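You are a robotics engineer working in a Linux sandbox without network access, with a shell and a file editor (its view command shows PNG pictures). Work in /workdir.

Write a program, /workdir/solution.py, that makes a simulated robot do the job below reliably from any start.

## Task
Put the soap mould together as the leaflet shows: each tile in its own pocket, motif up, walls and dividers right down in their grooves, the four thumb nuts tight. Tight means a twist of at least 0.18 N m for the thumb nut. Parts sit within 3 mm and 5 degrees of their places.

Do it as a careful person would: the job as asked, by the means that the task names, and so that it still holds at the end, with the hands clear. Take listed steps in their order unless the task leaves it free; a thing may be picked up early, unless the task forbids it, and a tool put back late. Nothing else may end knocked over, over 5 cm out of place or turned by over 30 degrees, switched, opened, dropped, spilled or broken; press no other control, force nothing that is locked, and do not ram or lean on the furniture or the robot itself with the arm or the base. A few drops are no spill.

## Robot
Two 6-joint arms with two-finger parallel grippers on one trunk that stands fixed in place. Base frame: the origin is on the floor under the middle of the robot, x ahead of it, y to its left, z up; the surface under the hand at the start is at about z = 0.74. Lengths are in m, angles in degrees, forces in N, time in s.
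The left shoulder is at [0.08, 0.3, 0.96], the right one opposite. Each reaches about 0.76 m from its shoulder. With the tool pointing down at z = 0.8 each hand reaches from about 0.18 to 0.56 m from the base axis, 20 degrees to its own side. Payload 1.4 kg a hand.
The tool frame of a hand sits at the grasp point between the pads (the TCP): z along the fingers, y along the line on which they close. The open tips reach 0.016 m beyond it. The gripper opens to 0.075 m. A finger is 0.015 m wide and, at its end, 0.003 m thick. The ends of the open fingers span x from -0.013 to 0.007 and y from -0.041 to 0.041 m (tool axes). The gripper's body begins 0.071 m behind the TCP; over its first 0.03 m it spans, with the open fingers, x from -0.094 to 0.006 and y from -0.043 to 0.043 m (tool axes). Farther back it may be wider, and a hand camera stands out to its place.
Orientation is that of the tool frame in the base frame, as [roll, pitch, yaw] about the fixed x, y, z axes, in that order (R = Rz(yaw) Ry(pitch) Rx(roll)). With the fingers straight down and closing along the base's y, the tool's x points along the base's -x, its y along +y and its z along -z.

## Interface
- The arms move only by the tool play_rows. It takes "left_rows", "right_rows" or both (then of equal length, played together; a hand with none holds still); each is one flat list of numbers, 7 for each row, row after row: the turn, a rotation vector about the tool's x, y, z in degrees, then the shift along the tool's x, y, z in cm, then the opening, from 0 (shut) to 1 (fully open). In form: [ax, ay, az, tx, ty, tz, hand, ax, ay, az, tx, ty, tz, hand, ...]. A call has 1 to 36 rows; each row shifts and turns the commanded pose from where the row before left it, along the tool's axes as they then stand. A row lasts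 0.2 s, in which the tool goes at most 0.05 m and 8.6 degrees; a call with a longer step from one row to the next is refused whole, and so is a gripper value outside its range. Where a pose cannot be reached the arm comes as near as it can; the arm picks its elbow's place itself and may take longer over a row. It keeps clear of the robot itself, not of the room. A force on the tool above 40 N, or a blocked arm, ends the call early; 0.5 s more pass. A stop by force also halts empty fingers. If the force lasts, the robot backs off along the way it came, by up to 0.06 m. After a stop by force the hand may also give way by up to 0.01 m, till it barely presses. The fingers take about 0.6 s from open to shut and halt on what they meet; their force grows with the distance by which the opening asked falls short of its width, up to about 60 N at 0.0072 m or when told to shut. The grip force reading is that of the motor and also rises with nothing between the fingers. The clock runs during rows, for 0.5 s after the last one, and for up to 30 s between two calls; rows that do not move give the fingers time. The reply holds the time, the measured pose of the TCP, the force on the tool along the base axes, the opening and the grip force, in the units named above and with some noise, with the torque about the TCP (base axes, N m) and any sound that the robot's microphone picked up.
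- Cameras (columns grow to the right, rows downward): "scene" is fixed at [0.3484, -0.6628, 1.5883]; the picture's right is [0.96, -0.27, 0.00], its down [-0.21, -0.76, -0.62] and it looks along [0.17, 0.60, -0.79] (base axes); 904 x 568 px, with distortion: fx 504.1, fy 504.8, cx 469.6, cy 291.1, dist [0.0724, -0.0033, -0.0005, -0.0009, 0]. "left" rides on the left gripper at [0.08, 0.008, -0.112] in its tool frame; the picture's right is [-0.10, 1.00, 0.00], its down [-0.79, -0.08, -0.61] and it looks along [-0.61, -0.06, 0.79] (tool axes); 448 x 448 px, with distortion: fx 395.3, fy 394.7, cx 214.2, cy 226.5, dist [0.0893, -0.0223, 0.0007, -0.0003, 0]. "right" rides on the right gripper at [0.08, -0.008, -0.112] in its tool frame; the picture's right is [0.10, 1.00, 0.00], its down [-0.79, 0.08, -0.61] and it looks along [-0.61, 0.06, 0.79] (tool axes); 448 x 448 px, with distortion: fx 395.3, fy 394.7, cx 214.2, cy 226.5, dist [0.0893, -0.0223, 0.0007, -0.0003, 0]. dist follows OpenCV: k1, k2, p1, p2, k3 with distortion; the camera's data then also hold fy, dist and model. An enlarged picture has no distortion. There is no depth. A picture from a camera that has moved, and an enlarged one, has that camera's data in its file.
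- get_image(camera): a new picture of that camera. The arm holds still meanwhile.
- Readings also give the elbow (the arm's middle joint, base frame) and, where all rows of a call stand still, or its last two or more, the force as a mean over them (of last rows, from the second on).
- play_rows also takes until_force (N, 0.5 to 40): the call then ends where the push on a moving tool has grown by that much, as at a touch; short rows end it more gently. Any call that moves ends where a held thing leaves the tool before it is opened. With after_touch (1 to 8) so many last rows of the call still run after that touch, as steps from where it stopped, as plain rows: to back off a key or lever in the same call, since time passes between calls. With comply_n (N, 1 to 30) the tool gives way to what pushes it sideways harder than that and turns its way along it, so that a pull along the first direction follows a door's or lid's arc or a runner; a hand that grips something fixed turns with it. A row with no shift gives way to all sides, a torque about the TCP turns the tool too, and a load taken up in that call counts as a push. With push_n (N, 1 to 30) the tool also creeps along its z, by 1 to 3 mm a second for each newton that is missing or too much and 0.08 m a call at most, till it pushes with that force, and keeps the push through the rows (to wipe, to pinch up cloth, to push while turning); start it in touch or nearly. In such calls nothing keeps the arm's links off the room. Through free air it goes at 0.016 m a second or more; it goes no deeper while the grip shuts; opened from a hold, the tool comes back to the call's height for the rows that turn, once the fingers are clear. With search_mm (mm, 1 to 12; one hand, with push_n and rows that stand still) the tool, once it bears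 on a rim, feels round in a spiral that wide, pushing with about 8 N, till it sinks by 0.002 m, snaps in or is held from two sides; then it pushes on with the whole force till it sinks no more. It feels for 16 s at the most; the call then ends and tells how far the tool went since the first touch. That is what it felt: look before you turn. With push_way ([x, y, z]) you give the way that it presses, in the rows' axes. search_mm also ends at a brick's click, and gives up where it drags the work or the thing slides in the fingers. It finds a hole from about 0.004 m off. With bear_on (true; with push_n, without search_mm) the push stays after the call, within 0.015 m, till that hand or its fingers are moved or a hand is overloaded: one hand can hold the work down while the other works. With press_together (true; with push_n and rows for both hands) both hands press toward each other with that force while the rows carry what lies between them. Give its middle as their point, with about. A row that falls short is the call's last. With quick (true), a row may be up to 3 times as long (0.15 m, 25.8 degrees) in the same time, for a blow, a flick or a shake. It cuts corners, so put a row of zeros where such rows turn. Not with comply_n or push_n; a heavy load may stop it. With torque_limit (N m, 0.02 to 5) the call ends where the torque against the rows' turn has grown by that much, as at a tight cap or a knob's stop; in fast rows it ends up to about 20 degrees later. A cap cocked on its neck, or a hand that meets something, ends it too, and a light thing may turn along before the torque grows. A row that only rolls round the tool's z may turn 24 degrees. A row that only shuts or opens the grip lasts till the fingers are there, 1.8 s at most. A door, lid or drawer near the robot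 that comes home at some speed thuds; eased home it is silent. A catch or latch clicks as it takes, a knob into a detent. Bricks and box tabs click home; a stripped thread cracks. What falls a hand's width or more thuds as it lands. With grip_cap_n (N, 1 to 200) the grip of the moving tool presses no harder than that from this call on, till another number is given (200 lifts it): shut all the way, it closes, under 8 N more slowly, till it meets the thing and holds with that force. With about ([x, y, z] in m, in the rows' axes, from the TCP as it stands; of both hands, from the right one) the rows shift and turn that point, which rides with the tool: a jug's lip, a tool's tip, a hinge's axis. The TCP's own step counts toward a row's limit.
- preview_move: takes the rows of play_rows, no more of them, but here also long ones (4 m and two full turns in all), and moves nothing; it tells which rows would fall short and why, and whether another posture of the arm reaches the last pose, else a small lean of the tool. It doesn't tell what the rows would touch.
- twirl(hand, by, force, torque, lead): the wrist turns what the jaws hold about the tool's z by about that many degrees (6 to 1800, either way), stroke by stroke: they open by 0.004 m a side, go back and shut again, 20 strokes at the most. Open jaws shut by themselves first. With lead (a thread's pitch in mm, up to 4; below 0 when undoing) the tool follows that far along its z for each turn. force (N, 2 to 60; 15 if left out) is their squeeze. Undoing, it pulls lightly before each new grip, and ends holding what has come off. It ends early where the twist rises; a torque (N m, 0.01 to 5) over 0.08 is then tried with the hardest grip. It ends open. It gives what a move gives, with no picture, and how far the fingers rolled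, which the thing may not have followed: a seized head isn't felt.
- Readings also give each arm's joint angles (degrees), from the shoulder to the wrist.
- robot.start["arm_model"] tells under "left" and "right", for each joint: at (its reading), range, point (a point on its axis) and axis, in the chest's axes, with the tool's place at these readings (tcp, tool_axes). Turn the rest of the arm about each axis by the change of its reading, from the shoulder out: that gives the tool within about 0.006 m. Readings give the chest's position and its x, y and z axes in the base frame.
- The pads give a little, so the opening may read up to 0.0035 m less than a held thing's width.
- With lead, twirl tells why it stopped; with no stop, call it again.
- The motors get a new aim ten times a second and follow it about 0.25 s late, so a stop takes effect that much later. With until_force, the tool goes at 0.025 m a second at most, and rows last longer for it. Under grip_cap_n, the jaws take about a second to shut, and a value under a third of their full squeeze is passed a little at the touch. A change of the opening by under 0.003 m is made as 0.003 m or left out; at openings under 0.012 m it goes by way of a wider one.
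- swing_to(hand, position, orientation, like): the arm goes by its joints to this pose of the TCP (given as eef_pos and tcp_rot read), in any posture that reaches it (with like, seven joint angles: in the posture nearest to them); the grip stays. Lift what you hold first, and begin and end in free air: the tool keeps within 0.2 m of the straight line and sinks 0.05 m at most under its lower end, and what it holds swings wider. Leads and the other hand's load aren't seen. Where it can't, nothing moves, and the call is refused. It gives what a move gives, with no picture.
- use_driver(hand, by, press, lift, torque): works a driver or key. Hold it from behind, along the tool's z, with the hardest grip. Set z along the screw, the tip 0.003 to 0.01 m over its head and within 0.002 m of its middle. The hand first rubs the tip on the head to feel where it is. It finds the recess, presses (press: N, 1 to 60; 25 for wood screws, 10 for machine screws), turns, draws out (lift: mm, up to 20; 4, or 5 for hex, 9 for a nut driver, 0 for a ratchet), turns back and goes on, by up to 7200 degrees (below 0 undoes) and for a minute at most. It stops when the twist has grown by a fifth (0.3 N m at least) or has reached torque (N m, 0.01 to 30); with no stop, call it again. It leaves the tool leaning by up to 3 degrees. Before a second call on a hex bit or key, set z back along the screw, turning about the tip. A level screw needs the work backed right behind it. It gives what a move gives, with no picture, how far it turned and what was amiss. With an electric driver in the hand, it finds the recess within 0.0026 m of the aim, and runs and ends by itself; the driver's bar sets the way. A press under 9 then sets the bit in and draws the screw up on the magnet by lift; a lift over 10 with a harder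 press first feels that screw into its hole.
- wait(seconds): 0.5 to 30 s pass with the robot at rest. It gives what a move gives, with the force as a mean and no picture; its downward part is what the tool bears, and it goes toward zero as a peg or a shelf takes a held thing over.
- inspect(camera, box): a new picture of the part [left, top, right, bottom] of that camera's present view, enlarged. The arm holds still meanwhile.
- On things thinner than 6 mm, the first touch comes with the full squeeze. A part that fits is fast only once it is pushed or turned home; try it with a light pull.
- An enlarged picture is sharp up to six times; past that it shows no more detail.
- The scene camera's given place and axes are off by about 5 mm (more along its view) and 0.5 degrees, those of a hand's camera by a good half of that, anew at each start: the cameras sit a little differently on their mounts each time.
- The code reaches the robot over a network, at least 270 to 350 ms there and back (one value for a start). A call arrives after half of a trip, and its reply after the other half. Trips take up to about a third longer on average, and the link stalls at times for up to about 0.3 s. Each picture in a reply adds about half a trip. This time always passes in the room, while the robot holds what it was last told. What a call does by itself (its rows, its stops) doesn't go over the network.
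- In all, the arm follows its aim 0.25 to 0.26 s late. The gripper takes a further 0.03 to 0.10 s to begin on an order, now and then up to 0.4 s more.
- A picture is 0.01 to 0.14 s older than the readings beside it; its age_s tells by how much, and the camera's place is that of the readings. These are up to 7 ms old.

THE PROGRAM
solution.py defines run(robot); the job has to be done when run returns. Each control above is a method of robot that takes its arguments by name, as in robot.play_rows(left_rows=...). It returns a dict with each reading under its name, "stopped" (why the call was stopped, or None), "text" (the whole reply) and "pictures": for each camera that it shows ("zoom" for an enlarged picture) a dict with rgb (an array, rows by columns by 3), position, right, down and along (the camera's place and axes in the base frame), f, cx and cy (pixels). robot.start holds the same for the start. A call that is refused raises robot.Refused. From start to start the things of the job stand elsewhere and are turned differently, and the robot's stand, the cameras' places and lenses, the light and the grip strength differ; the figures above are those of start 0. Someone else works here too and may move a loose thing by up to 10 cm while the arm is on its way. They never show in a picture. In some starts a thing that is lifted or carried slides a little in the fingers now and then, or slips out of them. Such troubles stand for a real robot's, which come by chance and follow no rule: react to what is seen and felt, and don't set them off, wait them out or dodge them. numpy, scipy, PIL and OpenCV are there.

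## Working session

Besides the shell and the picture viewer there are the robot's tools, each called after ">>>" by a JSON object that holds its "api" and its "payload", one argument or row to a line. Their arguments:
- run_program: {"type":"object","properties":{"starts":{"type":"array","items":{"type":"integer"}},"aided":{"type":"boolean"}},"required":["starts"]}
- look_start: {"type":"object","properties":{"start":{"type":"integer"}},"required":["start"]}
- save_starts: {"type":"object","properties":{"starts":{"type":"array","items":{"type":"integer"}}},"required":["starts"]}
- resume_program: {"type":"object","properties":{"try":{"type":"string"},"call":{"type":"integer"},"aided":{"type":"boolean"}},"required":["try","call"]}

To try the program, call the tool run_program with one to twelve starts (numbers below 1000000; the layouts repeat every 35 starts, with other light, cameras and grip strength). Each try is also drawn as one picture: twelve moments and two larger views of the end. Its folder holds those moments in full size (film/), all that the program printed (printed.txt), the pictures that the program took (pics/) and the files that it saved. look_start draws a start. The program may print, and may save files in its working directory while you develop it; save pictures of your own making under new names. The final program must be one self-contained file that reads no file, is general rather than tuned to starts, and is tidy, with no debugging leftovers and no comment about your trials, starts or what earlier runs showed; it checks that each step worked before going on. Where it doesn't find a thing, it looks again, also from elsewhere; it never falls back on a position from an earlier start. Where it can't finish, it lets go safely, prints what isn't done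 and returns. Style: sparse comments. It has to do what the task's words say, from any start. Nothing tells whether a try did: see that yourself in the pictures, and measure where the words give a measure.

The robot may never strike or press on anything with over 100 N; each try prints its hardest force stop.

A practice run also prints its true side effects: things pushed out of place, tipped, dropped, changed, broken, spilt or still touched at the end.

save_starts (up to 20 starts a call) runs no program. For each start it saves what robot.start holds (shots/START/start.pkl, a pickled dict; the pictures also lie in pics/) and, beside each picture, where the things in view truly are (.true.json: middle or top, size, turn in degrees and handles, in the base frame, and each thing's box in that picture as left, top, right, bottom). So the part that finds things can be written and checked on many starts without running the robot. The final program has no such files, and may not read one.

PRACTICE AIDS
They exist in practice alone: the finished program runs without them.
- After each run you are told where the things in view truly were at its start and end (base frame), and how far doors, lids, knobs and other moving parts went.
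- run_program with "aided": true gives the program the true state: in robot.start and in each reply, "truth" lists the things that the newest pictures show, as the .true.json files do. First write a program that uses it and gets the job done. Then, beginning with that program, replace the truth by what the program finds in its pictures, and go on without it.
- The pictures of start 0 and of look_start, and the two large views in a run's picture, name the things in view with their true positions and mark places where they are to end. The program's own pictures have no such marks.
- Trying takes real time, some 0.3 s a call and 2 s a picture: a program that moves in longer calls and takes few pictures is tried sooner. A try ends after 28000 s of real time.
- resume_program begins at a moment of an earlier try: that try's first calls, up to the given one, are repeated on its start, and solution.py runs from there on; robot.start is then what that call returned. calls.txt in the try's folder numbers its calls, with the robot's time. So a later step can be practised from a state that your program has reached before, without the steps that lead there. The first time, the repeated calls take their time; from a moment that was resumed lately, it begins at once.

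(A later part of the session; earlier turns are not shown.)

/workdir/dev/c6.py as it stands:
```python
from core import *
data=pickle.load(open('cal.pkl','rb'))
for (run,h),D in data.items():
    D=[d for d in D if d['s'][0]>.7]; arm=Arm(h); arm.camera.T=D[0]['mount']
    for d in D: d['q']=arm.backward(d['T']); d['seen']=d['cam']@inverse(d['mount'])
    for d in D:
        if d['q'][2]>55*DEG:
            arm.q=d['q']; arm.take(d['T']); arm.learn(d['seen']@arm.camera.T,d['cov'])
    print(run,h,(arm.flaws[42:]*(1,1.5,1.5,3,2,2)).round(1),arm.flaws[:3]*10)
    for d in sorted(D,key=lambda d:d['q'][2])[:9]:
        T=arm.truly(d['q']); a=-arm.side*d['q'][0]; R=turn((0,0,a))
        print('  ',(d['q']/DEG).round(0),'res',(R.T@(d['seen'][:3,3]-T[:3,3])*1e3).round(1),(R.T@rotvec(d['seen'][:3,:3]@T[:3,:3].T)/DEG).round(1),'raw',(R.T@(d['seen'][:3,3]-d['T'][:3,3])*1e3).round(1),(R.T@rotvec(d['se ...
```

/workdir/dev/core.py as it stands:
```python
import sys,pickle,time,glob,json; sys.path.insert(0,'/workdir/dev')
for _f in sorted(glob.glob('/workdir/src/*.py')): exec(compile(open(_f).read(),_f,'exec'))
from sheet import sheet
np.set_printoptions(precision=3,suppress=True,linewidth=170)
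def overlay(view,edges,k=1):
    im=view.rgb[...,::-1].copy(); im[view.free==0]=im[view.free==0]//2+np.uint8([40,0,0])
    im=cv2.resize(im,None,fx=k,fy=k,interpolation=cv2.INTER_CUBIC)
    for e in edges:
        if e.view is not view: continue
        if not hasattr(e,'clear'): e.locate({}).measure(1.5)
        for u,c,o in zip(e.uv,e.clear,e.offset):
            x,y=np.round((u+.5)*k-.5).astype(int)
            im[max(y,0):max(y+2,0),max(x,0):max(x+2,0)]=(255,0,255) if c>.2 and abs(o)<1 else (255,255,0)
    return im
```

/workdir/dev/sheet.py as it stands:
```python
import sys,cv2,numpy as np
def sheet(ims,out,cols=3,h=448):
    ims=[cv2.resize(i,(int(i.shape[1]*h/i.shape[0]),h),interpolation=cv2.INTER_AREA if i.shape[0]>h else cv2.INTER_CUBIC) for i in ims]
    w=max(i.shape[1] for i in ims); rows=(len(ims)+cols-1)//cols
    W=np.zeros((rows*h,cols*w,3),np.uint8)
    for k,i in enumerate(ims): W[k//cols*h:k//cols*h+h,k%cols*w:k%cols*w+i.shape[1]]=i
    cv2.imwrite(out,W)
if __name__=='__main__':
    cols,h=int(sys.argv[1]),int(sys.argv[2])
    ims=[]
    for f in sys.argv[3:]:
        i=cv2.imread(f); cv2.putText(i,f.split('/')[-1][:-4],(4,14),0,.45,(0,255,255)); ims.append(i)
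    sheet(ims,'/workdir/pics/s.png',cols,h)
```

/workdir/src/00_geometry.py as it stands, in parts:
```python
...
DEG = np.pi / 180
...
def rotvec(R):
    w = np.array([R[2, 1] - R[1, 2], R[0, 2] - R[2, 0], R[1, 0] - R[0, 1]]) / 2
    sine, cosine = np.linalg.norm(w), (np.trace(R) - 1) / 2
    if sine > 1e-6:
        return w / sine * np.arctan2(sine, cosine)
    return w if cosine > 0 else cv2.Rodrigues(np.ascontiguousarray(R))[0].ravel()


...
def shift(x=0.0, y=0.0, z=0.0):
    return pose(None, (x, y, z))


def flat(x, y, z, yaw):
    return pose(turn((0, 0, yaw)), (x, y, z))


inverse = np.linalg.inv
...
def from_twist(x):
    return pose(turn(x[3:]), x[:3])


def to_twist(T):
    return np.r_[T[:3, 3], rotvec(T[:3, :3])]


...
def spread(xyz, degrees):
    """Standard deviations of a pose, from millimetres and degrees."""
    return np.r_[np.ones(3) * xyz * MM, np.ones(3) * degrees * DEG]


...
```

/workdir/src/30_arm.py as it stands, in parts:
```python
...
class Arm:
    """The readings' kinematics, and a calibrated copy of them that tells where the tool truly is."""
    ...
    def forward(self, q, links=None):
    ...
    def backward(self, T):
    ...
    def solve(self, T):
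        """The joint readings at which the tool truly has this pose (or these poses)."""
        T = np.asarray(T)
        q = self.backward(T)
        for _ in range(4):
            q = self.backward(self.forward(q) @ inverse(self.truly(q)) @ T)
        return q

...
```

View /workdir/start0/pics/000_scene.png

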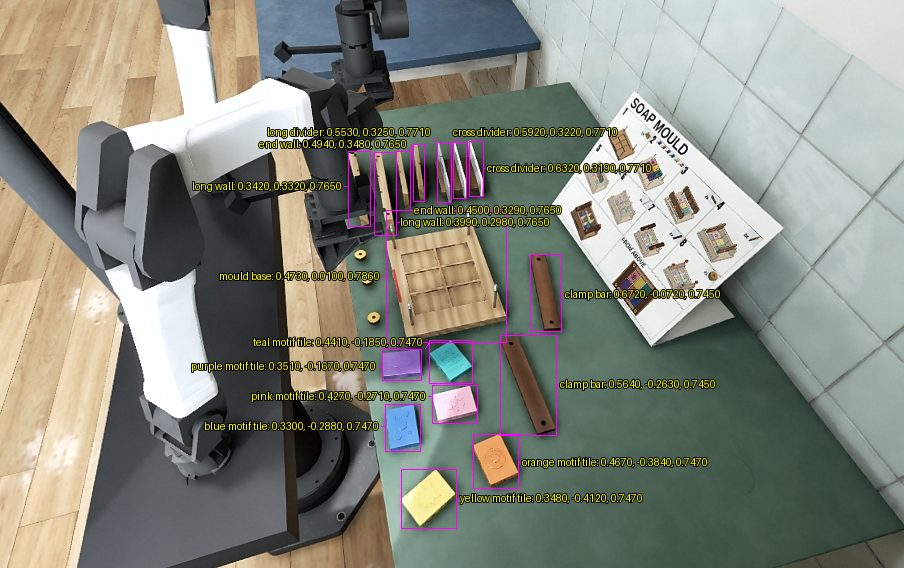

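View /workdir/pics/layouts.png

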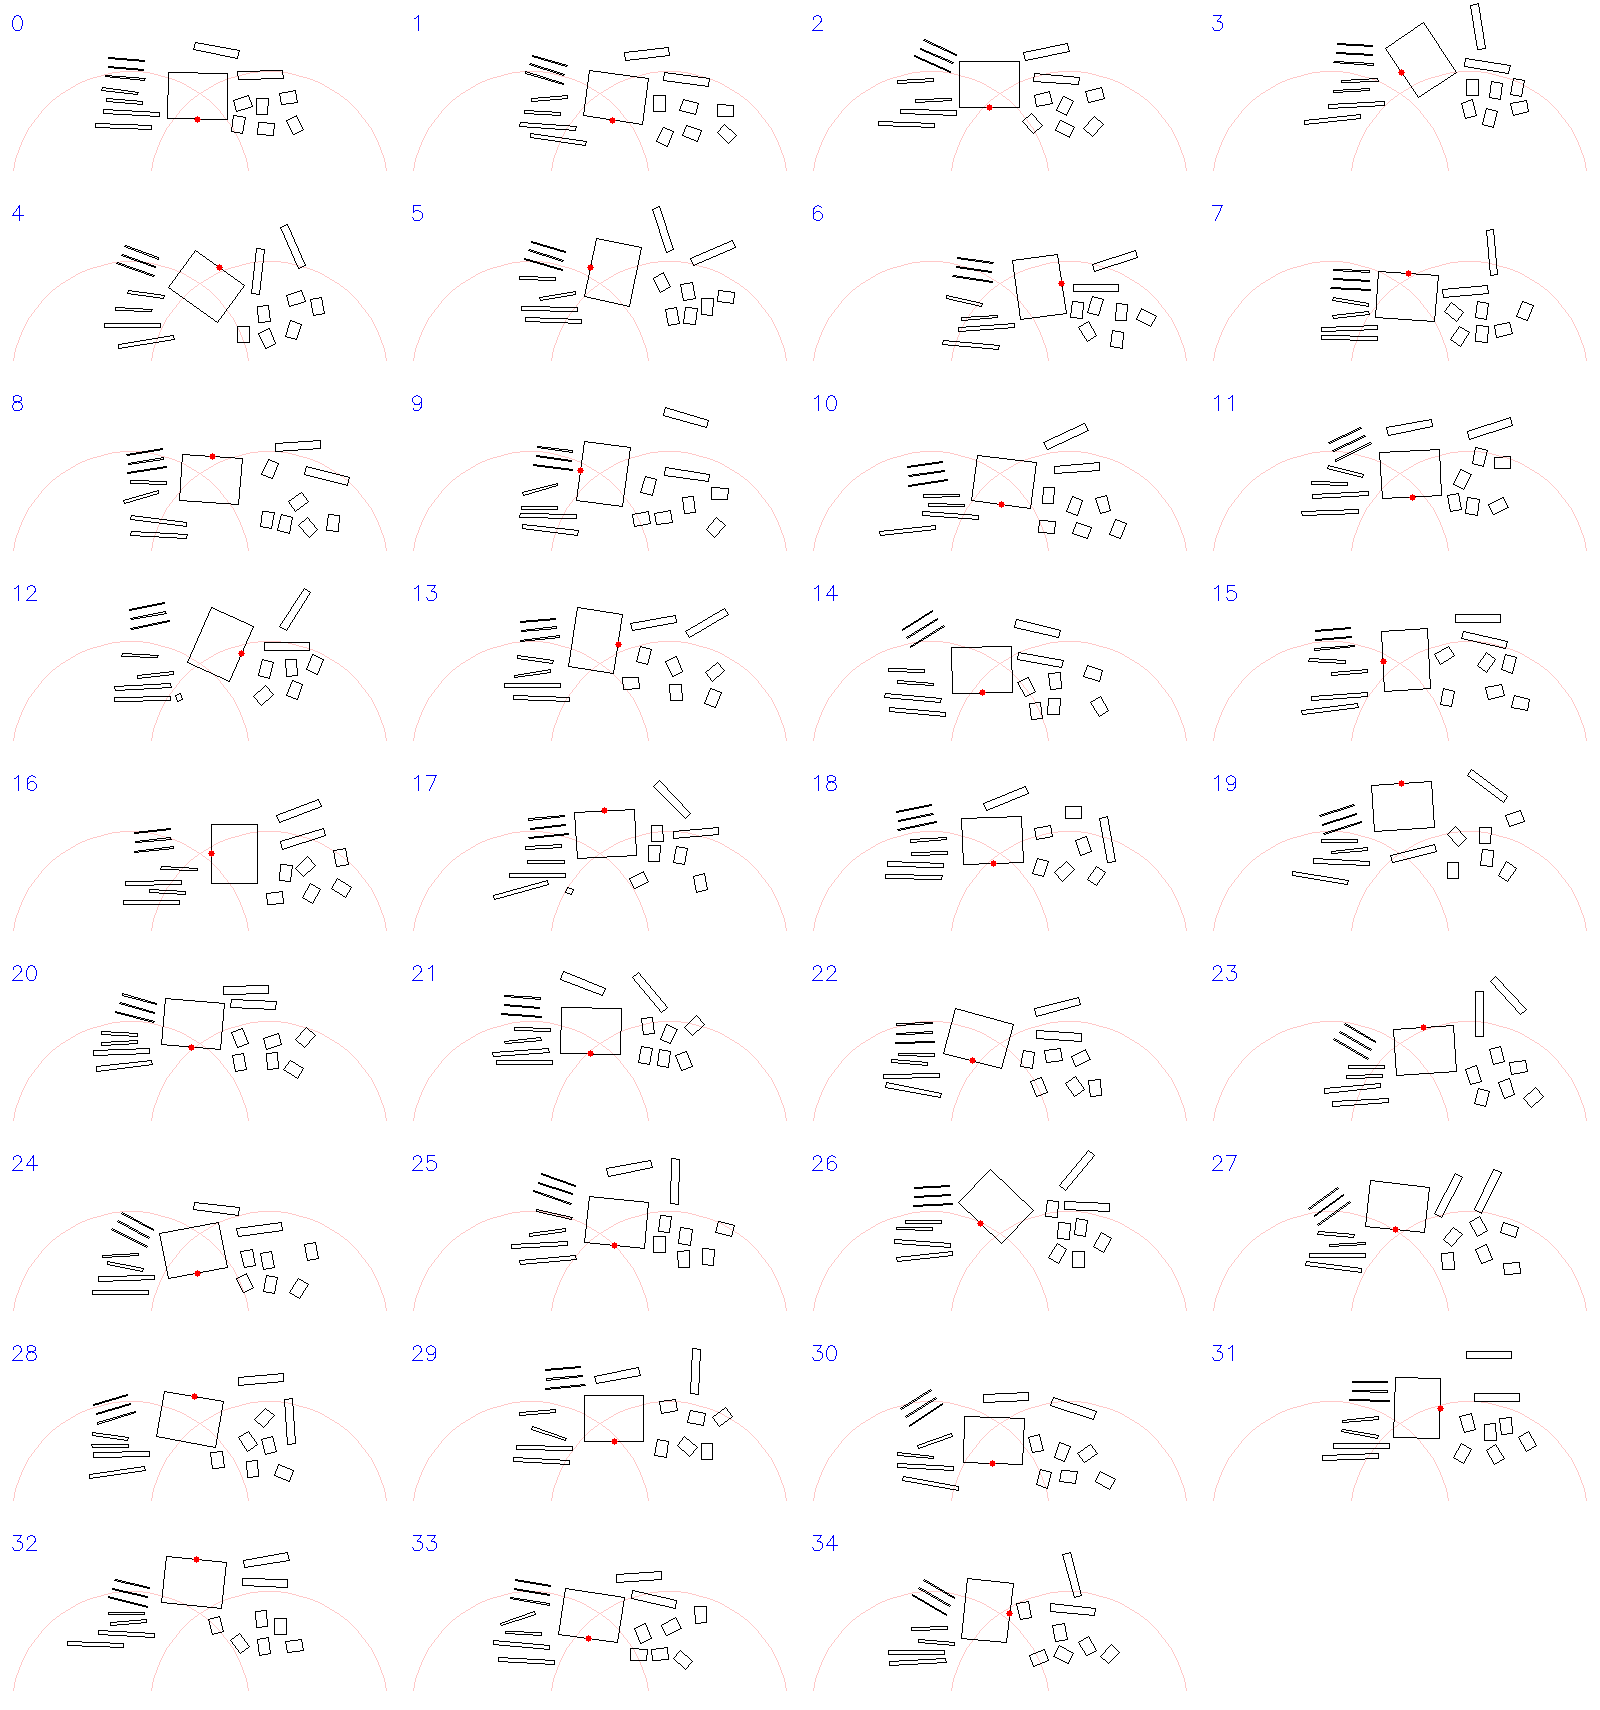

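```bash
cd /workdir && tail -40 runs/012_start0/printed.txt | cut -c1-260; cat dev/layouts.py >/dev/null; cd dev && python layouts.py
```

```text
[120 150s]   play right 6 pos [497.9  -46.97 772.54] off [ 0.8  -0.57 -6.3 ] [-0.  -0.3 -0.2] F [-2.3, -1.5, 5.4] w 48.7
[122 153s] checkpoint
[122 153s] PLAN purple cost 1.2 grasp [-3.29  0.   23.65] tilt 15 open 0.068 0.0s
[124 155s]  fit sight 0.85/133 purple 0.83/112 [ 0.7  0.6  0.   0.   0.  -0.4]|blue 0.91/20 [-1.5 -0.6  0.   0.   0.   0.4] [-1.1  0.3 -5.2 -0.2 -0.1  0.1]
[126 157s]  fit sight 0.83/136 purple 0.84/119 [ 0.1 -0.   0.   0.   0.  -0. ]|blue 0.78/16 [-0.2 -0.1  0.   0.   0.   0.4] [ 0.1  0.1 -0.  -0.   0.1  0. ]
[133 166s]  fit sight_held 0.79/410 purple 0.85/105 [-0.5 -0.   0.8 -0.2  1.6  0.1]|base 0.71/161 [0.3 1.1 0.  0.  0.  0.2] [-0.1  0.  -1.   0.3  0.3 -0.1]
[136 169s]  fit sight_held 0.84/422 purple 0.87/102 [-0.1  0.   0.  -0.1  0.6  0. ]|base 0.82/185 [-1.  -1.2  0.   0.   0.   0.2] [-0.1 -0.1  0.3 -0.   0.   0. ]
[141 176s]   play right 6 pos [431.79  68.38 774.6 ] off [ 0.57 -0.47 -8.01] [ 0.2 -0.1 -0.2] F [1.3, 2.2, 5.2] w 49.0
[143 178s] checkpoint
[143 179s] PLAN blue cost 2.4 grasp [ 0.6  -0.   23.01] tilt -5 open 0.068 0.2s
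[145 182s]  fit sight 0.88/123 blue 0.88/123 [ 0.3  0.7  0.   0.   0.  -0.8] [-0.4  0.  -5.7 -0.   0.6 -0. ]
[147 183s]  fit sight 0.92/124 blue 0.92/124 [0.3 0.1 0.  0.  0.  0.1] [-0.2  0.1 -0.5 -0.1  0.6  0. ]
[153 193s]  fit sight_held 0.79/471 blue 0.78/102 [ 0.7 -0.   1.6 -0.  -0.7  0.1]|base 0.89/215 [ 1.8  0.1  0.   0.   0.  -0.4] [-0.1  0.2 -1.1 -0.2  0.1 -0. ]
[156 196s]  fit sight_held 0.82/452 blue 0.78/102 [-0.1 -0.  -0.1 -0.   0.   0. ]|base 0.83/199 [ 0.3  0.8  0.   0.   0.  -0.2] [ 0.2  0.   1.   0.   0.  -0. ]
[159 200s]   play right 6 pos [433.76 -46.88 772.12] off [ 0.32 -0.04 -7.38] [0.1 0.2 0.1] F [-0.2, 0.3, 1.7] w 49.0
[161 202s] checkpoint
[161 202s] PLAN long wall cost 5.7 grasp [49.74  0.   45.27] tilt -15 open 0.036000000000000004 0.1s
[164 208s]  fit sight 0.88/318 long wall 0.90/159 [-1.   0.4  0.   0.   0.   0.1]|end wall 0.95/20 [ 0.8 -0.7  0.   0.   0.  -0.5]|long wall 0.84/138 [ 0.5 -0.2  0.   0.   0.  -0.6] [ 0.8 -0.3 -4.6 -0.4 -0.3 -0.1]
[166 209s]  fit sight 0.87/320 long wall 0.89/159 [-0.4  0.1  0.   0.   0.   0.1]|end wall 0.90/22 [ 0.1 -0.7  0.   0.   0.  -0.1]|long wall 0.83/138 [ 0.4 -0.2  0.   0.   0.   0.1] [-0.3 -0.3 -0.  -0.3 -0.1 -0.1]
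[172 227s]  fit sight_held 0.79/375 long wall 0.69/87 [ 2.1  0.1 -3.6 -0.1 -2.3  0.3]|base 0.79/125 [-1.9 10.9  0.   0.   0.   0.1] [-0.2  1.5  2.2  0.2  0.4  0.1]
Traceback (most recent call last):
  File "solution.py", line 1201, in run
    job.pick(way,part); job.place(arm,where); checkpoint(job)
                        ~~~~~~~~~^^^^^^^^^^^
  File "solution.py", line 1080, in place
    rig.settle(arm, tool_at(entry + 0.003), 0.001, 0.07, 2)
    ~~~~~~~~~~^^^^^^^^^^^^^^^^^^^^^^^^^^^^^^^^^^^^^^^^^^^^^
  File "solution.py", line 729, in settle
    self.move(arm, T)
    ~~~~~~~~~^^^^^^^^
  File "solution.py", line 721, in move
    self.follow({arm: self.rows_along(arm, poses, step)}, **options)
                      ~~~~~~~~~~~~~~~^^^^^^^^^^^^^^^^^^
  File "solution.py", line 712, in rows_along
    raise Trouble(f'the {arm.name} arm cannot reach there')
<run_path>.Trouble: the left arm cannot reach there
mould base 35 [ 0.41 -0.17  0.44  0.43  0.  ] [6.90e-01 9.00e-02 7.00e-01 6.90e-01 1.79e+02]
pink motif tile 35 [ 0.34 -0.46  0.64  0.29  1.  ] [  0.66  -0.23   0.86   0.6  169.  ]
yellow motif tile 34 [ 0.24 -0.64  0.7   0.22  3.  ] [  0.45  -0.36   0.98   0.44 174.  ]
teal motif tile 35 [ 0.35 -0.37  0.52  0.29  9.  ] [ 5.90e-01 -7.00e-02  7.80e-01  5.40e-01  1.42e+02]
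purple motif tile 35 [ 0.24 -0.38  0.46  0.2   1.  ] [ 4.40e-01 -8.00e-02  7.10e-01  3.90e-01  1.79e+02]
orange motif tile 35 [ 0.27 -0.61  0.68  0.29  1.  ] [  0.64  -0.3    1.     0.61 178.  ]
blue motif tile 34 [ 0.24 -0.51  0.57  0.19  6.  ] [  0.46  -0.23   0.83   0.41 177.  ]
long wall 70 [2.2e-01 6.0e-02 1.6e-01 4.3e-01 7.9e+01] [  0.45   0.45   0.39   0.81 105.  ]
end wall 70 [ 0.32  0.09  0.28  0.48 71.  ] [  0.57   0.41   0.52   0.82 110.  ]
cross divider 70 [ 0.48  0.11  0.42  0.64 59.  ] [  0.73   0.39   0.68   0.92 126.  ]
clamp bar 70 [ 0.45 -0.55  0.56  0.39  0.  ] [7.80e-01 8.00e-02 1.00e+00 7.80e-01 1.79e+02]
long divider 35 [ 0.44  0.12  0.38  0.61 59.  ] [  0.65   0.37   0.6    0.85 126.  ]
thumb nut 2 [ 0.32  0.09  0.31  0.48 22.  ] [ 0.34  0.13  0.35  0.51 67.  ]
```

```bash
cd /workdir/dev && cat c1.py c2.py | head -70; python c6.py
```

```text
from core import *
from lib0 import fk,Rot
def toolT(st,h): return pose(Rot.from_euler('xyz',st[h+'_tcp_rot'],degrees=True).as_matrix(),st[h+'_eef_pos'])
def camT(p): return pose(np.array([p['right'],p['down'],p['along']]).T,p['position'])
ims=[];data={}
for run,B in (('007_start0',flat(.473,.01,.74,-91*DEG)),('007_start11',flat(.481,-.047,.74,-87*DEG))):
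    L=pickle.load(open(f'../runs/{run}/log.pkl','rb')); base=Thing('base',B)
    for i,l in enumerate(L):
        if l['tag']!='base': continue
        h=l['cam']; T=toolT(l['st'],h); hand=Node(T); cam=Node(inverse(T)@camT(l['pic']),hand)
        t0=time.time(); v=View(l['pic'],cam); v.mask_gripper(.075)
        best=None
        for k in range(2):
            f=Fit([v],[base],{cam:spread(6,3)}).search(count=12000).search(count=300).refine() if k==0 else None
            break
        s=f.support(); print('%.2f'%s[0],end=' ')
        data.setdefault((run,h),[]).append(dict(q=np.radians(np.array(l['st'][h+'_joint angles'])[[0,1,3,4,5,6]]),T=T,mount=f.start[cam],cam=cam.world,cov=f.error(cam),s=s,B=B))
        if i%11==3: ims.append(overlay(v,f.edges))
    print(time.time()-t0)
pickle.dump(data,open('cal.pkl','wb'))
sheet(ims[:8],'/workdir/pics/s.png',4,400)
from core import *
from lib0 import fk,chain,ik
from scipy.optimize import least_squares
data=pickle.load(open('cal.pkl','rb'))
def frames(h,q,geo=None):
    P,A,T0=chain(h); M=np.eye(4); out=[]
    for i in range(6):
        if geo is not None: M=M@pose(None,P[i])@from_twist(geo[i])@pose(None,-P[i])
        M=M@about(P[i],A[i]*q[i]); out.append((apply(M,P[i]),M[:3,:3]@A[i]))
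    return out,M@T0
def torque(h,q):
    F,T=frames(h,q); pts=[None,(F[1][0]+F[2][0])/2,(F[2][0]+F[3][0])/2,F[4][0],F[4][0],apply(T,[-.044,0,-.09])]
    m=[0,1.4,1.0,.45,.4,.7]
    return np.array([sum(np.cross(pts[j]-F[i][0],[0,0,-9.81*m[j]])@F[i][1] for j in range(max(i,1),6)) for i in range(6)])
for (run,h),D in data.items():
    for k,d in enumerate(D):
        d['q']=ik(h,d['T']); d['tau']=torque(h,d['q']); d['dir']=np.sign(d['q']-D[k-1]['q'])*(k>0)
    D=[d for d in D if d['s'][0]>.7]
    print('==',run,h,len(D),'meas sd',np.mean([np.sqrt(np.diag(d['cov'])) for d in D],0)*[1e3,1e3,1e3,57,57,57])
    for name,use in (('off','o'),('+comp','oc'),('+back','ocb'),('+scale','ocs'),('+geo','ocg'),('+sin','ocn'),('all','ocbg')):
        def unpack(x): return x[:6]*3*DEG,x[6:12]*spread(2,.3),x[12:15]*[.002,.002,.01],x[15:21]*.005*('c' in use),x[21:27]*.005*('b' in use),x[27:33]*.02*('s' in use),x[33:69].reshape(6,6)*spread(1,.5)*('g' in use),x[69:81]*.02*('n' in use)
        def errs(x):
            o,m,b,c,bl,s,g,n=unpack(x);out=[]
            for d in D:
                q=d['q']; T=frames(h,q+o+c*d['tau']+bl*d['dir']+s*q+n[:6]*np.sin(q)+n[6:]*np.cos(q),g if 'g' in use else None)[1]
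                C=d['B']@flat(b[0],b[1],0,b[2])@inverse(d['B'])@d['cam']
                out.append(to_twist(inverse(T)@C@inverse(d['mount']@from_twist(m))))
            return np.array(out)
        idx=np.r_[0:15,(15+np.arange(6))[:6*('c' in use)],(21+np.arange(6))[:6*('b' in use)],(27+np.arange(6))[:6*('s' in use)],(33+np.arange(36))[:36*('g' in use)],(69+np.arange(12))[:12*('n' in use)]].astype(int)
        def full(y): x=np.zeros(81);x[idx]=y;return x
        o=least_squares(lambda y:np.r_[(errs(full(y))/spread(.5,.15)).ravel(),y],np.zeros(len(idx)),max_nfev=5)
        x=full(o.x);u=unpack(x)
        print(name,'rms',errs(x).std(0)*[1e3,1e3,1e3,57,57,57],end=' ')
        if name in('off','+comp'): print('off',(u[0]/DEG).round(2),'mount',(u[1]*[1e3,1e3,1e3,57,57,57]).round(1),end=' ')
        if name=='+comp': print('c',(u[3]/DEG).round(2),end='')
        if name=='+back': print('b',(u[4]/DEG).round(2),end='')
        print()
007_start0 left [-0.1  0.1  0.7  2.4  0.1  0.5] [14.576 -1.256 -5.402]
   [ 21.  51.  48.  77.  75. -87.] res [-1.1 -1.3 -0.1] [ 0.1 -0.1 -0.1] raw [-4.2  3.  -9.8] [0.8 3.3 0.4]
   [ 13.  46.  49.  82.  67. -64.] res [-0.8  1.  -0.8] [0.  0.  0.1] raw [-1.9  1.8 -8.1] [0.7 3.4 0.6]
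   [ 27.  42.  52.  79.  86. -75.] res [-1.3 -1.8  0.3] [ 0.2 -0.2 -0.1] raw [ -3.9   2.5 -10. ] [1.  3.2 0.5]
   [30. 38. 58. 82. 79. 60.] res [ 0.2  1.2 -0.2] [-0.1 -0.1  0. ] raw [  3.7   9.3 -10.5] [0.7 3.4 0.5]
   [ 32.  39.  59.  69.  79. 103.] res [ 0.1  0.8 -0.3] [0.1 0.1 0.1] raw [  2.7  11.8 -15.3] [0.9 3.6 0.7]
   [ 24.  46.  59.  68.  79. -14.] res [0.6 0.6 0.5] [-0.2 -0.   0.2] raw [ 1.5  4.5 -7.7] [0.6 3.3 0.7]
   [36. 39. 60. 74. 83. 78.] res [ 0.4  0.5 -0.1] [-0.   0.1  0.1] raw [  2.4  11.5 -12.6] [0.8 3.7 0.6]
   [30. 34. 61. 78. 79. 57.] res [-0.7 -0.2  0.4] [-0.  -0.  -0.1] raw [  3.    7.5 -10.7] [0.8 3.5 0.4]
   [ 20.  33.  64.  76.  79. -57.] res [-0.1 -0.8 -0.2] [ 0.1  0.  -0.1] raw [-1.5  1.  -9. ] [0.9 3.4 0.4]
007_start0 right [ 0.2  0.1  0.2  1.6  2.  -1.6] [ 4.745  3.573 -5.089]
   [ 47.  57.  40.  80.  98. -23.] res [-0.3 -0.4  0.3] [0.  0.  0.1] raw [ 2.5 -8.6 -1.7] [-2.7  2.6  2. ]
   [ 39.  54.  40.  81.  89. -31.] res [-0.1 -0.5 -0.5] [-0.1 -0.   0. ] raw [ 3.  -8.1 -3.5] [-2.8  2.3  1.9]
   [31. 55. 43. 78. 75. -4.] res [-0.3 -2.3 -1.2] [-0.1  0.2 -0. ] raw [  0.8 -10.1  -6.9] [-2.7  2.   1.9]
   [  20.   53.   44.   75.   69. -105.] res [-0.5 -0.9  0.8] [-0.3 -0.2 -0.2] raw [ 3.7 -2.  -3.9] [-3.4  1.2  1.5]
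   [21. 45. 49. 83. 72. 40.] res [ 0.3 -0.8 -0.1] [ 0.  -0.   0.1] raw [-1.7 -6.2 -7.3] [-2.5  1.5  2. ]
   [54. 39. 49. 82. 98. 98.] res [-0.6 -0.4 -0.7] [-0. -0.  0.] raw [-4.5 -4.9 -9.4] [-2.8  2.3  1.7]
   [48. 41. 51. 82. 97. 73.] res [-0.2 -0.1 -0. ] [-0.  -0.1 -0. ] raw [-3.9 -6.1 -6.7] [-2.7  2.2  1.8]
   [ 33.  44.  57.  69.  92. -27.] res [0.2 0.8 0. ] [0.1 0.1 0.1] raw [ 2.7 -5.9 -2.1] [-2.7  2.4  1.8]
   [48. 38. 60. 76. 96. 86.] res [-0.1 -0.8 -0.8] [ 0.  -0.  -0.1] raw [-4.3 -6.  -8.1] [-2.6  2.2  1.8]
007_start11 left [ 0.   0.5  0.2  5.2 -0.5 -0.2] [22.036  1.    -7.792]
   [33. 59. 30. 81. 77. 80.] res [-9.8 -3.2 -3. ] [-0.4  0.2  0.5] raw [-11.9  13.1 -18.1] [-0.1  5.6  0.2]
   [29. 57. 39. 77. 80. -9.] res [-10.5  -2.   -1.9] [-0.2  0.6  0.5] raw [-11.2   8.9 -10.9] [-0.3  6.3  0.1]
   [ 46.  54.  45.  77. 107.  13.] res [-3.2 -2.5 -0.1] [-0.3  0.   0. ] raw [-7.4 15.  -9.1] [-0.3  5.9 -0.4]
   [ 33.  49.  45.  78.  83. -29.] res [-6.3 -1.7 -1.6] [-0.   0.4  0.3] raw [ -8.5   8.9 -11.4] [-0.1  6.3 -0.2]
   [ 34.  53.  48.  69.  80. -38.] res [-7.  -1.4 -1.6] [-0.1  0.5  0.3] raw [-10.3   9.6 -13. ] [-0.1  6.4 -0.2]
   [ 27.  42.  49.  81.  79. -51.] res [-5.4 -1.9 -1.5] [0.1 0.2 0.1] raw [ -7.2   5.2 -11.4] [ 0.   6.1 -0.3]
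   [44. 40. 51. 83. 96. 20.] res [ 1.4  0.2 -0.5] [ 0.1 -0.4  0. ] raw [ -2.4  16.7 -10.2] [ 0.1  5.3 -0.4]
   [40. 46. 52. 74. 86. 54.] res [-1.9  0.2 -0.3] [ 0.1 -0.   0.1] raw [ -5.9  18.  -12.6] [ 0.2  5.5 -0.3]
   [ 53.  44.  53.  82. 109.  43.] res [ 0.6  0.4 -0.2] [ 0.  -0.3  0.1] raw [-6.4 20.8 -8.8] [ 0.1  5.5 -0.4]
007_start11 right [-0.1 -0.1  0.3 -2.7  0.4 -0.6] [-9.165  2.898 -2.279]
   [ 30.  59.  36.  82.  89. -31.] res [-1.   1.2 -1. ] [-0.1  0.   0.2] raw [ 0.5  6.2 -7.2] [-1.  -2.1  0.8]
   [26. 51. 43. 80. 82. 62.] res [ 0.1 -0.9 -0.1] [-0.   0.2 -0.1] raw [ 1.9  4.4 -6.1] [-1.  -2.1  0.4]
   [  14.   51.   48.   76.   68. -112.] res [-1.4 -0.5  1.2] [-0.4 -0.4 -0.1] raw [-1.2  1.9 -2. ] [-1.5 -3.   0.4]
   [ 34.  49.  50.  78. 100.  90.] res [-0.2  0.2  0.6] [0.2 0.  0.1] raw [ 3.   5.9 -5.1] [-0.7 -2.   0.6]
   [35. 41. 59. 72. 96. 91.] res [ 0.1 -1.   0.3] [ 0.1  0.1 -0.1] raw [ 3.4  5.2 -4.4] [-0.9 -2.   0.4]
   [34. 45. 59. 69. 92. 74.] res [-0.1  1.1  0.4] [-0.1  0.1  0.1] raw [ 2.8  7.1 -4.9] [-1.1 -2.   0.6]
   [ 44.  38.  63.  75. 108. -42.] res [ 0.1 -0.6 -0.8] [-0.1  0.1 -0.1] raw [ 2.6  6.5 -6.6] [-1.  -1.7  0.4]
   [ 22.  44.  64.  70.  73. 109.] res [-0.   0.4  0. ] [-0.  -0.   0.1] raw [ 0.6  4.8 -5.2] [-1.  -2.5  0.7]
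   [ 40.  28.  70.  72. 100.  89.] res [0.1 0.1 0.8] [ 0.2 -0.1 -0. ] raw [ 4.2  7.  -3.8] [-0.8 -2.   0.5]
```

```bash
cd /workdir/dev && cat > c7.py <<'EOF'
from core import *
from scipy.optimize import least_squares
data=pickle.load(open('cal.pkl','rb'))
def jac(arm,q):
    T=arm.forward(q); J=np.zeros((6,6))
    for i in range(6):
        d=np.zeros(6); d[i]=1e-5; U=arm.forward(q+d); J[:3,i]=(U[:3,3]-T[:3,3])/1e-5; J[3:,i]=rotvec(U[:3,:3]@T[:3,:3].T)/1e-5
    return J
for (run,h),D in data.items():
    D=[d for d in D if d['s'][0]>.7]; arm=Arm(h)
    for d in D: d['q']=arm.backward(d['T']); d['J']=jac(arm,d['q'])
    print(run,h,len(D))
    for mode in ('shift','ik','dls3','dls6','dlsarm'):
        def errs(x):
            out=[]
            for d in D:
                q=d['q']+x[:6]*3*DEG; s=x[6:9]*.01; J=d['J']; lam=abs(x[18])*.03+1e-4
                if mode=='shift': T=shift(*s)@arm.forward(q)
                if mode=='ik': T=arm.forward(arm.backward(shift(*s)@arm.forward(q)))
                if mode=='dls3': T=arm.forward(q+J[:3].T@np.linalg.solve(J[:3]@J[:3].T+lam**2*np.eye(3),s))
                if mode=='dlsarm': K=J[:3,:3]; T=arm.forward(q+np.r_[K.T@np.linalg.solve(K@K.T+lam**2*np.eye(3),s),0,0,0])
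                if mode=='dls6':
                    w=np.r_[1,1,1,[np.exp(x[19])*.3]*3]; K=J*w[:,None]; T=arm.forward(q+K.T@np.linalg.solve(K@K.T+lam**2*np.eye(6),np.r_[s,0,0,0]))
                C=d['B']@flat(*(x[15:17]*.001),0,x[17]*.005)@inverse(d['B'])@d['cam']
                out.append(to_twist(inverse(T)@C@inverse(d['mount']@from_twist(x[9:15]*spread(3,.3)))))
            return np.array(out)
        x0=np.zeros(20); x0[18]=1
        o=least_squares(lambda y:np.r_[(errs(y)/spread(.5,.15)).ravel(),y*np.r_[np.ones(18),.1,.3]],x0,max_nfev=12)
        x=o.x; print('  ',mode,'rms',(errs(x).std(0)*[1e3,1e3,1e3,57,57,57]).round(2),'off',(x[:6]*3).round(1),'shift',(x[6:9]*10).round(1),'lam %.3f w %.2f'%(abs(x[18])*.03,np.exp(x[19])*.3))
EOF
python c7.py
```

```text
007_start0 left 22
   shift rms [0.86 0.59 0.87 0.11 0.11 0.16] off [-0.4 -0.2  1.1  2.6  0.7  0.1] shift [13.1 -4.4 -6.7] lam 0.000 w 0.30
   ik rms [0.86 0.59 0.87 0.11 0.11 0.16] off [-0.4 -0.2  1.1  2.6  0.7  0.1] shift [13.1 -4.4 -6.7] lam 0.000 w 0.30
   dls3 rms [0.86 0.55 0.96 0.13 0.11 0.18] off [-0.7 -0.   0.9  2.3  0.7  0.1] shift [ 1.7 -0.6 -5. ] lam 0.008 w 0.30
   dls6 rms [0.86 0.57 0.87 0.11 0.11 0.16] off [-0.9 -0.3  1.1  2.6  0.7  0. ] shift [10.4 -8.9 -6.8] lam 0.001 w 0.25
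   dlsarm rms [0.86 0.54 0.94 0.14 0.16 0.17] off [-0.9 -0.1  1.1  2.1  0.8  0.4] shift [ 1.5 -3.4 -4.4] lam 0.000 w 0.30
007_start0 right 22
   shift rms [0.6  0.67 1.08 0.11 0.13 0.09] off [ 0.3  0.2 -0.   1.8  2.6 -2. ] shift [ 5.7  6.6 -8.6] lam 0.000 w 0.30
   ik rms [0.6  0.67 1.08 0.11 0.13 0.09] off [ 0.3  0.2 -0.   1.8  2.6 -2. ] shift [ 5.7  6.6 -8.6] lam 0.000 w 0.30
   dls3 rms [0.58 0.68 1.07 0.13 0.16 0.11] off [ 0.8  0.1 -0.1  1.1  2.5 -2. ] shift [  3.5  -2.9 -10.3] lam 0.311 w 0.30
   dls6 rms [0.61 0.65 0.6  0.13 0.15 0.08] off [-0.8 -0.1 -0.3  2.4  2.6 -2.6] shift [ -1.9  14.6 -13.8] lam 0.104 w 0.55
   dlsarm rms [0.58 0.72 1.02 0.14 0.15 0.11] off [ 1.   0.1  0.   0.9  2.6 -2.1] shift [ 4.7 -3.5 -9.8] lam 0.257 w 0.30
007_start11 left 20
   shift rms [2.33 1.77 0.93 0.13 0.22 0.24] off [-0.3  1.3 -1.7  6.4  0.3 -0.5] shift [15.4  1.5 -5.5] lam 0.000 w 0.30
   ik rms [1.8  1.11 0.78 0.12 0.2  0.24] off [ 0.5  0.7 -0.   5.3  0.3 -0.3] shift [24.3  5.5 -1.7] lam 0.000 w 0.30
   dls3 rms [2.03 1.78 1.27 0.14 0.18 0.31] off [-1.9  2.2 -0.7  5.8  0.4 -0.6] shift [  0.9 -10.1   8.9] lam 0.376 w 0.30
   dls6 rms [1.17 0.6  0.84 0.14 0.19 0.26] off [ 0.1 -0.5  1.4  5.1  0.4 -0.2] shift [29.  -5.  -9.7] lam 0.047 w 5.07
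   dlsarm rms [2.03 1.62 1.15 0.18 0.22 0.35] off [-2.1  1.8 -0.8  5.8  0.2 -0.3] shift [  3.1 -11.7   0.9] lam 0.151 w 0.30
007_start11 right 22
   shift rms [0.59 0.57 0.92 0.12 0.17 0.11] off [-0.1  0.   0.2 -2.4  0.8 -0.9] shift [-10.8   3.4  -4.1] lam 0.000 w 0.30
   ik rms [0.59 0.57 0.92 0.12 0.17 0.11] off [-0.1  0.   0.2 -2.4  0.8 -0.9] shift [-10.8   3.4  -4.1] lam 0.000 w 0.30
   dls3 rms [0.6  0.59 0.82 0.12 0.16 0.16] off [ 0.9 -0.2  0.7 -3.3  0.8 -0.9] shift [-1.3 -2.4 -1.8] lam 0.000 w 0.30
   dls6 rms [0.6  0.55 0.91 0.12 0.17 0.11] off [ 0.2 -0.1  0.4 -2.6  0.9 -0.8] shift [-8.3  1.1 -4.2] lam 0.006 w 0.39
   dlsarm rms [0.61 0.58 0.83 0.13 0.16 0.16] off [ 0.9 -0.2  0.7 -3.2  0.8 -0.9] shift [-2.1 -3.1 -2.3] lam 0.000 w 0.30
```

```bash
cd /workdir/dev && cat > c8.py <<'EOF'
from core import *
data=pickle.load(open('cal.pkl','rb'))
for (run,h),D in data.items():
    D=[d for d in D if d['s'][0]>.7]; arm=Arm(h); print(run,h)
    for d in sorted(D,key=lambda d:d['q'][2])[::2]:
        seen=d['cam']@inverse(d['mount']); qt=arm.backward(seen)
        print('  ',(d['q']/DEG).round(0),'fk-read',((arm.forward(d['q'])[:3,3]-d['T'][:3,3])*1e3).round(1),'dq true',((qt-d['q'])/DEG).round(1),'p',d['T'][:3,3].round(2),'dp',((seen[:3,3]-d['T'][:3,3])*1e3).round(0))
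EOF
python c8.py; cat e3.py | head -50
```

```text
007_start0 left
   [ 22.  50.  48.  77.  75. -87.] fk-read [ 0.1 -0.  -0.1] dq true [-0.1  3.6 -4.6  4.2  0.8  0.2] p [0.52 0.12 0.91] dp [ -3.   4. -10.]
   [ 26.  42.  52.  79.  86. -75.] fk-read [0.1 0.2 0.3] dq true [ 0.1  2.9 -2.7  3.   1.   0.4] p [0.49 0.12 0.95] dp [ -2.   4. -10.]
   [ 32.  39.  59.  69.  79. 103.] fk-read [-0.2 -0.1 -0.1] dq true [-1.1  4.8 -5.8  4.7  0.8 -0.6] p [ 0.45 -0.03  0.97] dp [  9.   9. -15.]
   [36. 39. 60. 74. 83. 78.] fk-read [-0.2 -0.3  0. ] dq true [-1.2  5.  -5.9  4.6  0.8 -0.6] p [ 0.39 -0.02  0.95] dp [  9.   8. -13.]
   [ 20.  33.  64.  76.  79. -57.] fk-read [-0.1 -0.2 -0.3] dq true [ 0.2  3.3 -3.3  3.2  1.   0.6] p [0.45 0.16 0.96] dp [-1.  1. -9.]
   [ 19.  35.  66.  73.  70. -88.] fk-read [-0.3 -0.3 -0.6] dq true [-0.   2.6 -2.3  2.7  0.9  0.3] p [0.48 0.14 0.94] dp [ -3.   4. -10.]
   [ 39.  39.  72.  56.  96. -68.] fk-read [0.1 0.2 0.1] dq true [-0.6  3.1 -2.7  3.1  0.6 -0.4] p [0.47 0.05 0.9 ] dp [  1.   8. -12.]
   [40. 24. 74. 72. 86. 76.] fk-read [ 0.2 -0.  -0.1] dq true [-1.1  3.9 -3.2  3.   0.8 -0.8] p [ 0.34 -0.    0.99] dp [  8.   7. -13.]
   [ 49.  30.  76.  72. 109.  38.] fk-read [-0.   0.4 -0.3] dq true [-1.3  3.4 -2.5  2.   0.8 -0.9] p [0.33 0.03 0.94] dp [  9.   8. -10.]
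   [ 50.  19.  88.  63. 101.  61.] fk-read [ 0.1 -0.3  0.1] dq true [-1.3  3.3 -1.9  1.9  0.8 -1. ] p [0.3  0.01 0.95] dp [  8.   8. -12.]
   [ 53.   4. 109.  48. 106.   2.] fk-read [-0.   0.3  0.2] dq true [-1.4  3.2 -0.7  0.8  0.4 -1.3] p [0.29 0.07 0.95] dp [  6.   8. -13.]
007_start0 right
   [ 47.  57.  40.  80.  98. -23.] fk-read [-0.  -0.1 -0.2] dq true [  0.    6.2 -10.7   6.8   2.6  -2.2] p [0.41 0.01 0.9 ] dp [ 8. -4. -2.]
   [31. 56. 43. 78. 75. -4.] fk-read [ 0.1  0.1 -0.2] dq true [-0.2  5.  -8.   5.5  2.6 -2.3] p [ 0.43 -0.03  0.89] dp [ 6. -8. -7.]
   [21. 45. 49. 83. 72. 40.] fk-read [-0.1 -0.2 -0.2] dq true [ 0.2  2.6 -3.5  3.   2.4 -2. ] p [ 0.44 -0.07  0.97] dp [ 1. -6. -7.]
   [48. 41. 51. 82. 97. 73.] fk-read [-0.3  0.3  0.5] dq true [ 0.2  1.7 -1.5  1.9  2.5 -1.8] p [0.35 0.05 0.97] dp [ 2. -7. -7.]
   [48. 38. 60. 76. 96. 86.] fk-read [-0.1  0.  -0.4] dq true [ 0.2  1.5 -1.   1.5  2.5 -1.8] p [0.35 0.05 0.95] dp [ 2. -7. -8.]
   [ 39.  40.  67.  61. 101. -36.] fk-read [ 0.2 -0.3  0.5] dq true [ 0.4  3.6 -5.2  4.   2.5 -1.9] p [ 0.45 -0.05  0.91] dp [ 6. -2. -1.]
   [ 39.  37.  71.  59. 100. -34.] fk-read [-0.3 -0.1  0.1] dq true [ 0.2  3.2 -4.5  3.6  2.6 -1.9] p [ 0.44 -0.06  0.91] dp [ 6. -4. -1.]
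   [ 62.  28.  80.  68. 115.  88.] fk-read [-0.1  0.3 -0.1] dq true [ 0.2  1.3 -0.3  1.   2.4 -2. ] p [0.28 0.05 0.93] dp [ 3. -7. -6.]
   [ 51.  22.  81.  70. 109.  16.] fk-read [ 0.4 -0.1  0.1] dq true [-0.   2.1 -2.1  2.1  2.3 -2.1] p [ 0.32 -0.05  0.97] dp [ 6. -6. -1.]
   [ 31.  31.  86.  46.  88. 101.] fk-read [-0.  -0.1 -0.1] dq true [ 0.7  1.4 -1.   1.7  2.4 -1.6] p [ 0.45 -0.01  0.9 ] dp [ -3.  -3. -10.]
   [38. 14. 89. 61. 91. 15.] fk-read [-0.1 -0.3 -0.2] dq true [ 0.3  1.8 -1.4  1.7  2.4 -2. ] p [ 0.34 -0.07  0.98] dp [ 3. -6. -5.]
007_start11 left
   [32. 59. 30. 81. 77. 80.] fk-read [ 0.   0.1 -0.1] dq true [-1.5  6.  -8.   7.9 -0.2 -1.3] p [ 0.46 -0.05  0.94] dp [ -3.  17. -18.]
   [ 46.  54.  45.  77. 107.  14.] fk-read [-0.1 -0.2 -0.3] dq true [ -1.8   7.  -10.4   8.5  -0.3  -2.4] p [ 0.41 -0.    0.9 ] dp [ 6. 16. -9.]
   [ 34.  53.  47.  69.  80. -38.] fk-read [-0.1 -0.3  0.5] dq true [ -1.2   7.4 -10.8  10.   -0.3  -1.4] p [0.47 0.02 0.89] dp [ -3.  14. -13.]
   [44. 40. 50. 83. 96. 20.] fk-read [-0.  -0.   0.5] dq true [-2.   6.7 -8.6  7.   0.1 -2.5] p [0.36 0.01 0.97] dp [ 10.  14. -10.]
   [ 53.  44.  53.  82. 109.  43.] fk-read [-0.3 -0.  -0.1] dq true [-2.5  5.  -6.   5.4  0.3 -3.1] p [ 0.33 -0.03  0.94] dp [13. 18. -9.]
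   [45. 36. 56. 78. 87. 80.] fk-read [ 0.1 -0.1  0.3] dq true [-2.5  5.  -5.3  5.9  0.1 -3. ] p [ 0.35 -0.06  0.99] dp [ 10.  19. -15.]
   [ 46.  28.  66.  80. 100.  -0.] fk-read [-0.   0.3  0.1] dq true [-2.2  5.4 -5.6  5.7 -0.2 -2.6] p [0.34 0.05 0.99] dp [ 9. 13. -9.]
   [ 40.  39.  73.  59.  93. 110.] fk-read [ 0.5 -0.2  0.2] dq true [-2.4  4.5 -4.8  5.7  0.3 -2.8] p [ 0.41 -0.04  0.89] dp [  7.  20. -16.]
   [ 54.  32.  85.  47. 112.  16.] fk-read [-0.3  0.2 -0.3] dq true [-2.6  4.2 -4.   4.3 -0.7 -3.6] p [ 0.35 -0.02  0.89] dp [ 12.  17. -13.]
   [ 56.  15. 102.  43. 104.  69.] fk-read [ 0.1 -0.2  0.3] dq true [-3.3  3.6 -1.8  3.1 -0.7 -4. ] p [ 0.29 -0.03  0.93] dp [ 12.  20. -18.]
007_start11 right
   [ 30.  59.  36.  82.  89. -31.] fk-read [-0.2 -0.4 -0.2] dq true [ 1.2 -4.4  9.8 -7.6  1.1  0.2] p [ 0.48 -0.09  0.89] dp [-3.  6. -7.]
   [  14.   51.   47.   76.   68. -112.] fk-read [ 0.3 -0.2  0.4] dq true [ 0.7 -4.9  9.7 -7.8  1.5  0.2] p [ 0.56 -0.15  0.91] dp [-2.  2. -2.]
   [35. 41. 59. 72. 96. 91.] fk-read [-0.3  0.4  0. ] dq true [ 0.9 -1.5  3.8 -4.3  1.   0.3] p [ 0.44 -0.    0.94] dp [-0.  6. -4.]
   [ 44.  38.  63.  75. 108. -42.] fk-read [ 0.1 -0.4 -0. ] dq true [ 1.2 -1.3  3.8 -4.1  1.   0.8] p [ 0.42 -0.07  0.96] dp [-3.  7. -7.]
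   [ 40.  28.  70.  72. 100.  89.] fk-read [-0.4  0.3 -0.1] dq true [ 1.2 -1.1  2.8 -3.6  1.   0.7] p [ 0.39 -0.01  0.98] dp [-1.  8. -4.]
   [32. 32. 70. 74. 94. 36.] fk-read [0.6 0.3 0.3] dq true [ 1.2 -1.8  4.3 -4.5  1.   0.7] p [ 0.38 -0.08  0.94] dp [-1.  6. -7.]
   [41. 28. 76. 69. 96. 80.] fk-read [ 0.  -0.4  0.1] dq true [ 1.3 -1.   3.1 -4.1  1.   0.7] p [ 0.36 -0.    0.95] dp [-1.  7. -6.]
   [ 32.  31.  81.  54.  99. -42.] fk-read [ 0.1 -0.   0.2] dq true [ 1.2 -1.4  3.3 -3.8  1.1  0.4] p [ 0.45 -0.11  0.92] dp [-2.  6. -3.]
   [ 48.  20.  87.  63. 108.  34.] fk-read [ 0.   0.1 -0. ] dq true [ 1.5 -0.6  2.3 -3.2  1.2  1. ] p [ 0.32 -0.04  0.95] dp [-3.  8. -6.]
   [ 43.  13.  91.  66. 108.   8.] fk-read [-0.1 -0.   0.1] dq true [ 1.9 -0.9  2.5 -3.1  1.2  1.1] p [ 0.33 -0.11  0.98] dp [-4.  9. -5.]
   [ 23.  19. 102.  45.  81.   7.] fk-read [-0.2  0.1  0. ] dq true [ 1.2 -1.8  3.5 -4.3  1.3  0.3] p [ 0.38 -0.13  0.89] dp [-1.  4. -4.]
def ok(h,B,m=.06):
    q=ik(h,B); return q is not None and (q>LIM[:,0]+m).all() and (q<LIM[:,1]-m).all() and q[2]>.5
def jgo(b,h,B):
    q0,q1=b.q(h),ik(h,B); A=b.T(h); rows=[]
    n=1
    while True:
        Ts=[fk(h,q0+(q1-q0)*i/n) for i in range(n+1)]
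        if all(np.linalg.norm((inv(a)@c)[:3,3])<.04 and np.linalg.norm(lg((inv(a)@c)[:3,:3]))<.14 for a,c in zip(Ts,Ts[1:])): break
        n+=1
    for a,c in zip(Ts,Ts[1:]):
        D=inv(a)@c; rows+=[*np.degrees(lg(D[:3,:3])),*(D[:3,3]*100),b.open[h]]
    rows=[float(x) for x in rows]
    for j in range(0,len(rows),252):
        r=b.call('play_rows',**{h+'_rows':rows[j:j+252]})
        if r['stopped']: print('STOP',r['stopped'])
def run(robot):
    b=Bot(robot); rng=np.random.default_rng(1)
    base=[t for t in robot.start['truth'] if t['name']=='mould base'][0]; c=np.array(base['centre'])
    print(base)
    park={h:down(s*40,0,(.26,s*.5,.98)) for h,s in SIDE.items()}
    for h in SIDE: jgo(b,h,park[h])
    for h,s in SIDE.items():
        k=0
        while k<22:
            B=down(rng.uniform(-140,140),rng.uniform(-20,35)); B[:3,:3]=B[:3,:3]@rv([rng.uniform(-.3,.3),0,0])
            cam=np.array([.08,.008*s,-.112]); al=np.array([-.61,-.06*s,.79])+np.array([.79,.08*s,.61])*.2; al/=np.linalg.norm(al)
            B[:3,3]=np.r_[c[:2]+rng.uniform(-.04,.04,2),.756]-B[:3,:3]@(cam+al*rng.uniform(.24,.42))
            if not ok(h,B) or B[2,3]<.89 or B[0,3]<.24 or (B@[.1,0,-.1,1])[2]<.93 or (B[:3,:3]@al)[2]>-.6: continue
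            jgo(b,h,B); b.pic(h,None,'base'); k+=1
        jgo(b,h,down(-s*25,10,(c[0]-.08,c[1]+s*.05,.9)))
        for o in (1,.66,.33,0):
            b.grip(h,o); b.call('play_rows',**{h+'_rows':[0,0,0,0,0,0,o]*2}); b.pic(h,[0,0,448,448],'fingers'); b.pic(h,[100,110,340,350],'tips')
        b.grip(h,1)
        jgo(b,h,park[h])
    # the right camera looks at the left hand
    jgo(b,'right',down(80,35,(.36,-.12,1.0)))
    for yaw in (0,-90,-140):
        B=down(yaw,0,(.34,.22,.9))
        if ok('left',B):
            jgo(b,'left',B); b.pic('right',[0,0,448,448],'hand')
            p=robot.start['pictures']['scene']; X=np.array([p['right'],p['down'],p['along']])@(np.array([.34,.22,.98])-p['position'])
            u=p['f']*X[:2]/X[2]+[p['cx'],p['cy']]
            b.pic('scene',[max(0,u[0]-90),max(0,u[1]-70),u[0]+90,u[1]+70],'hand')
    b.save()
```

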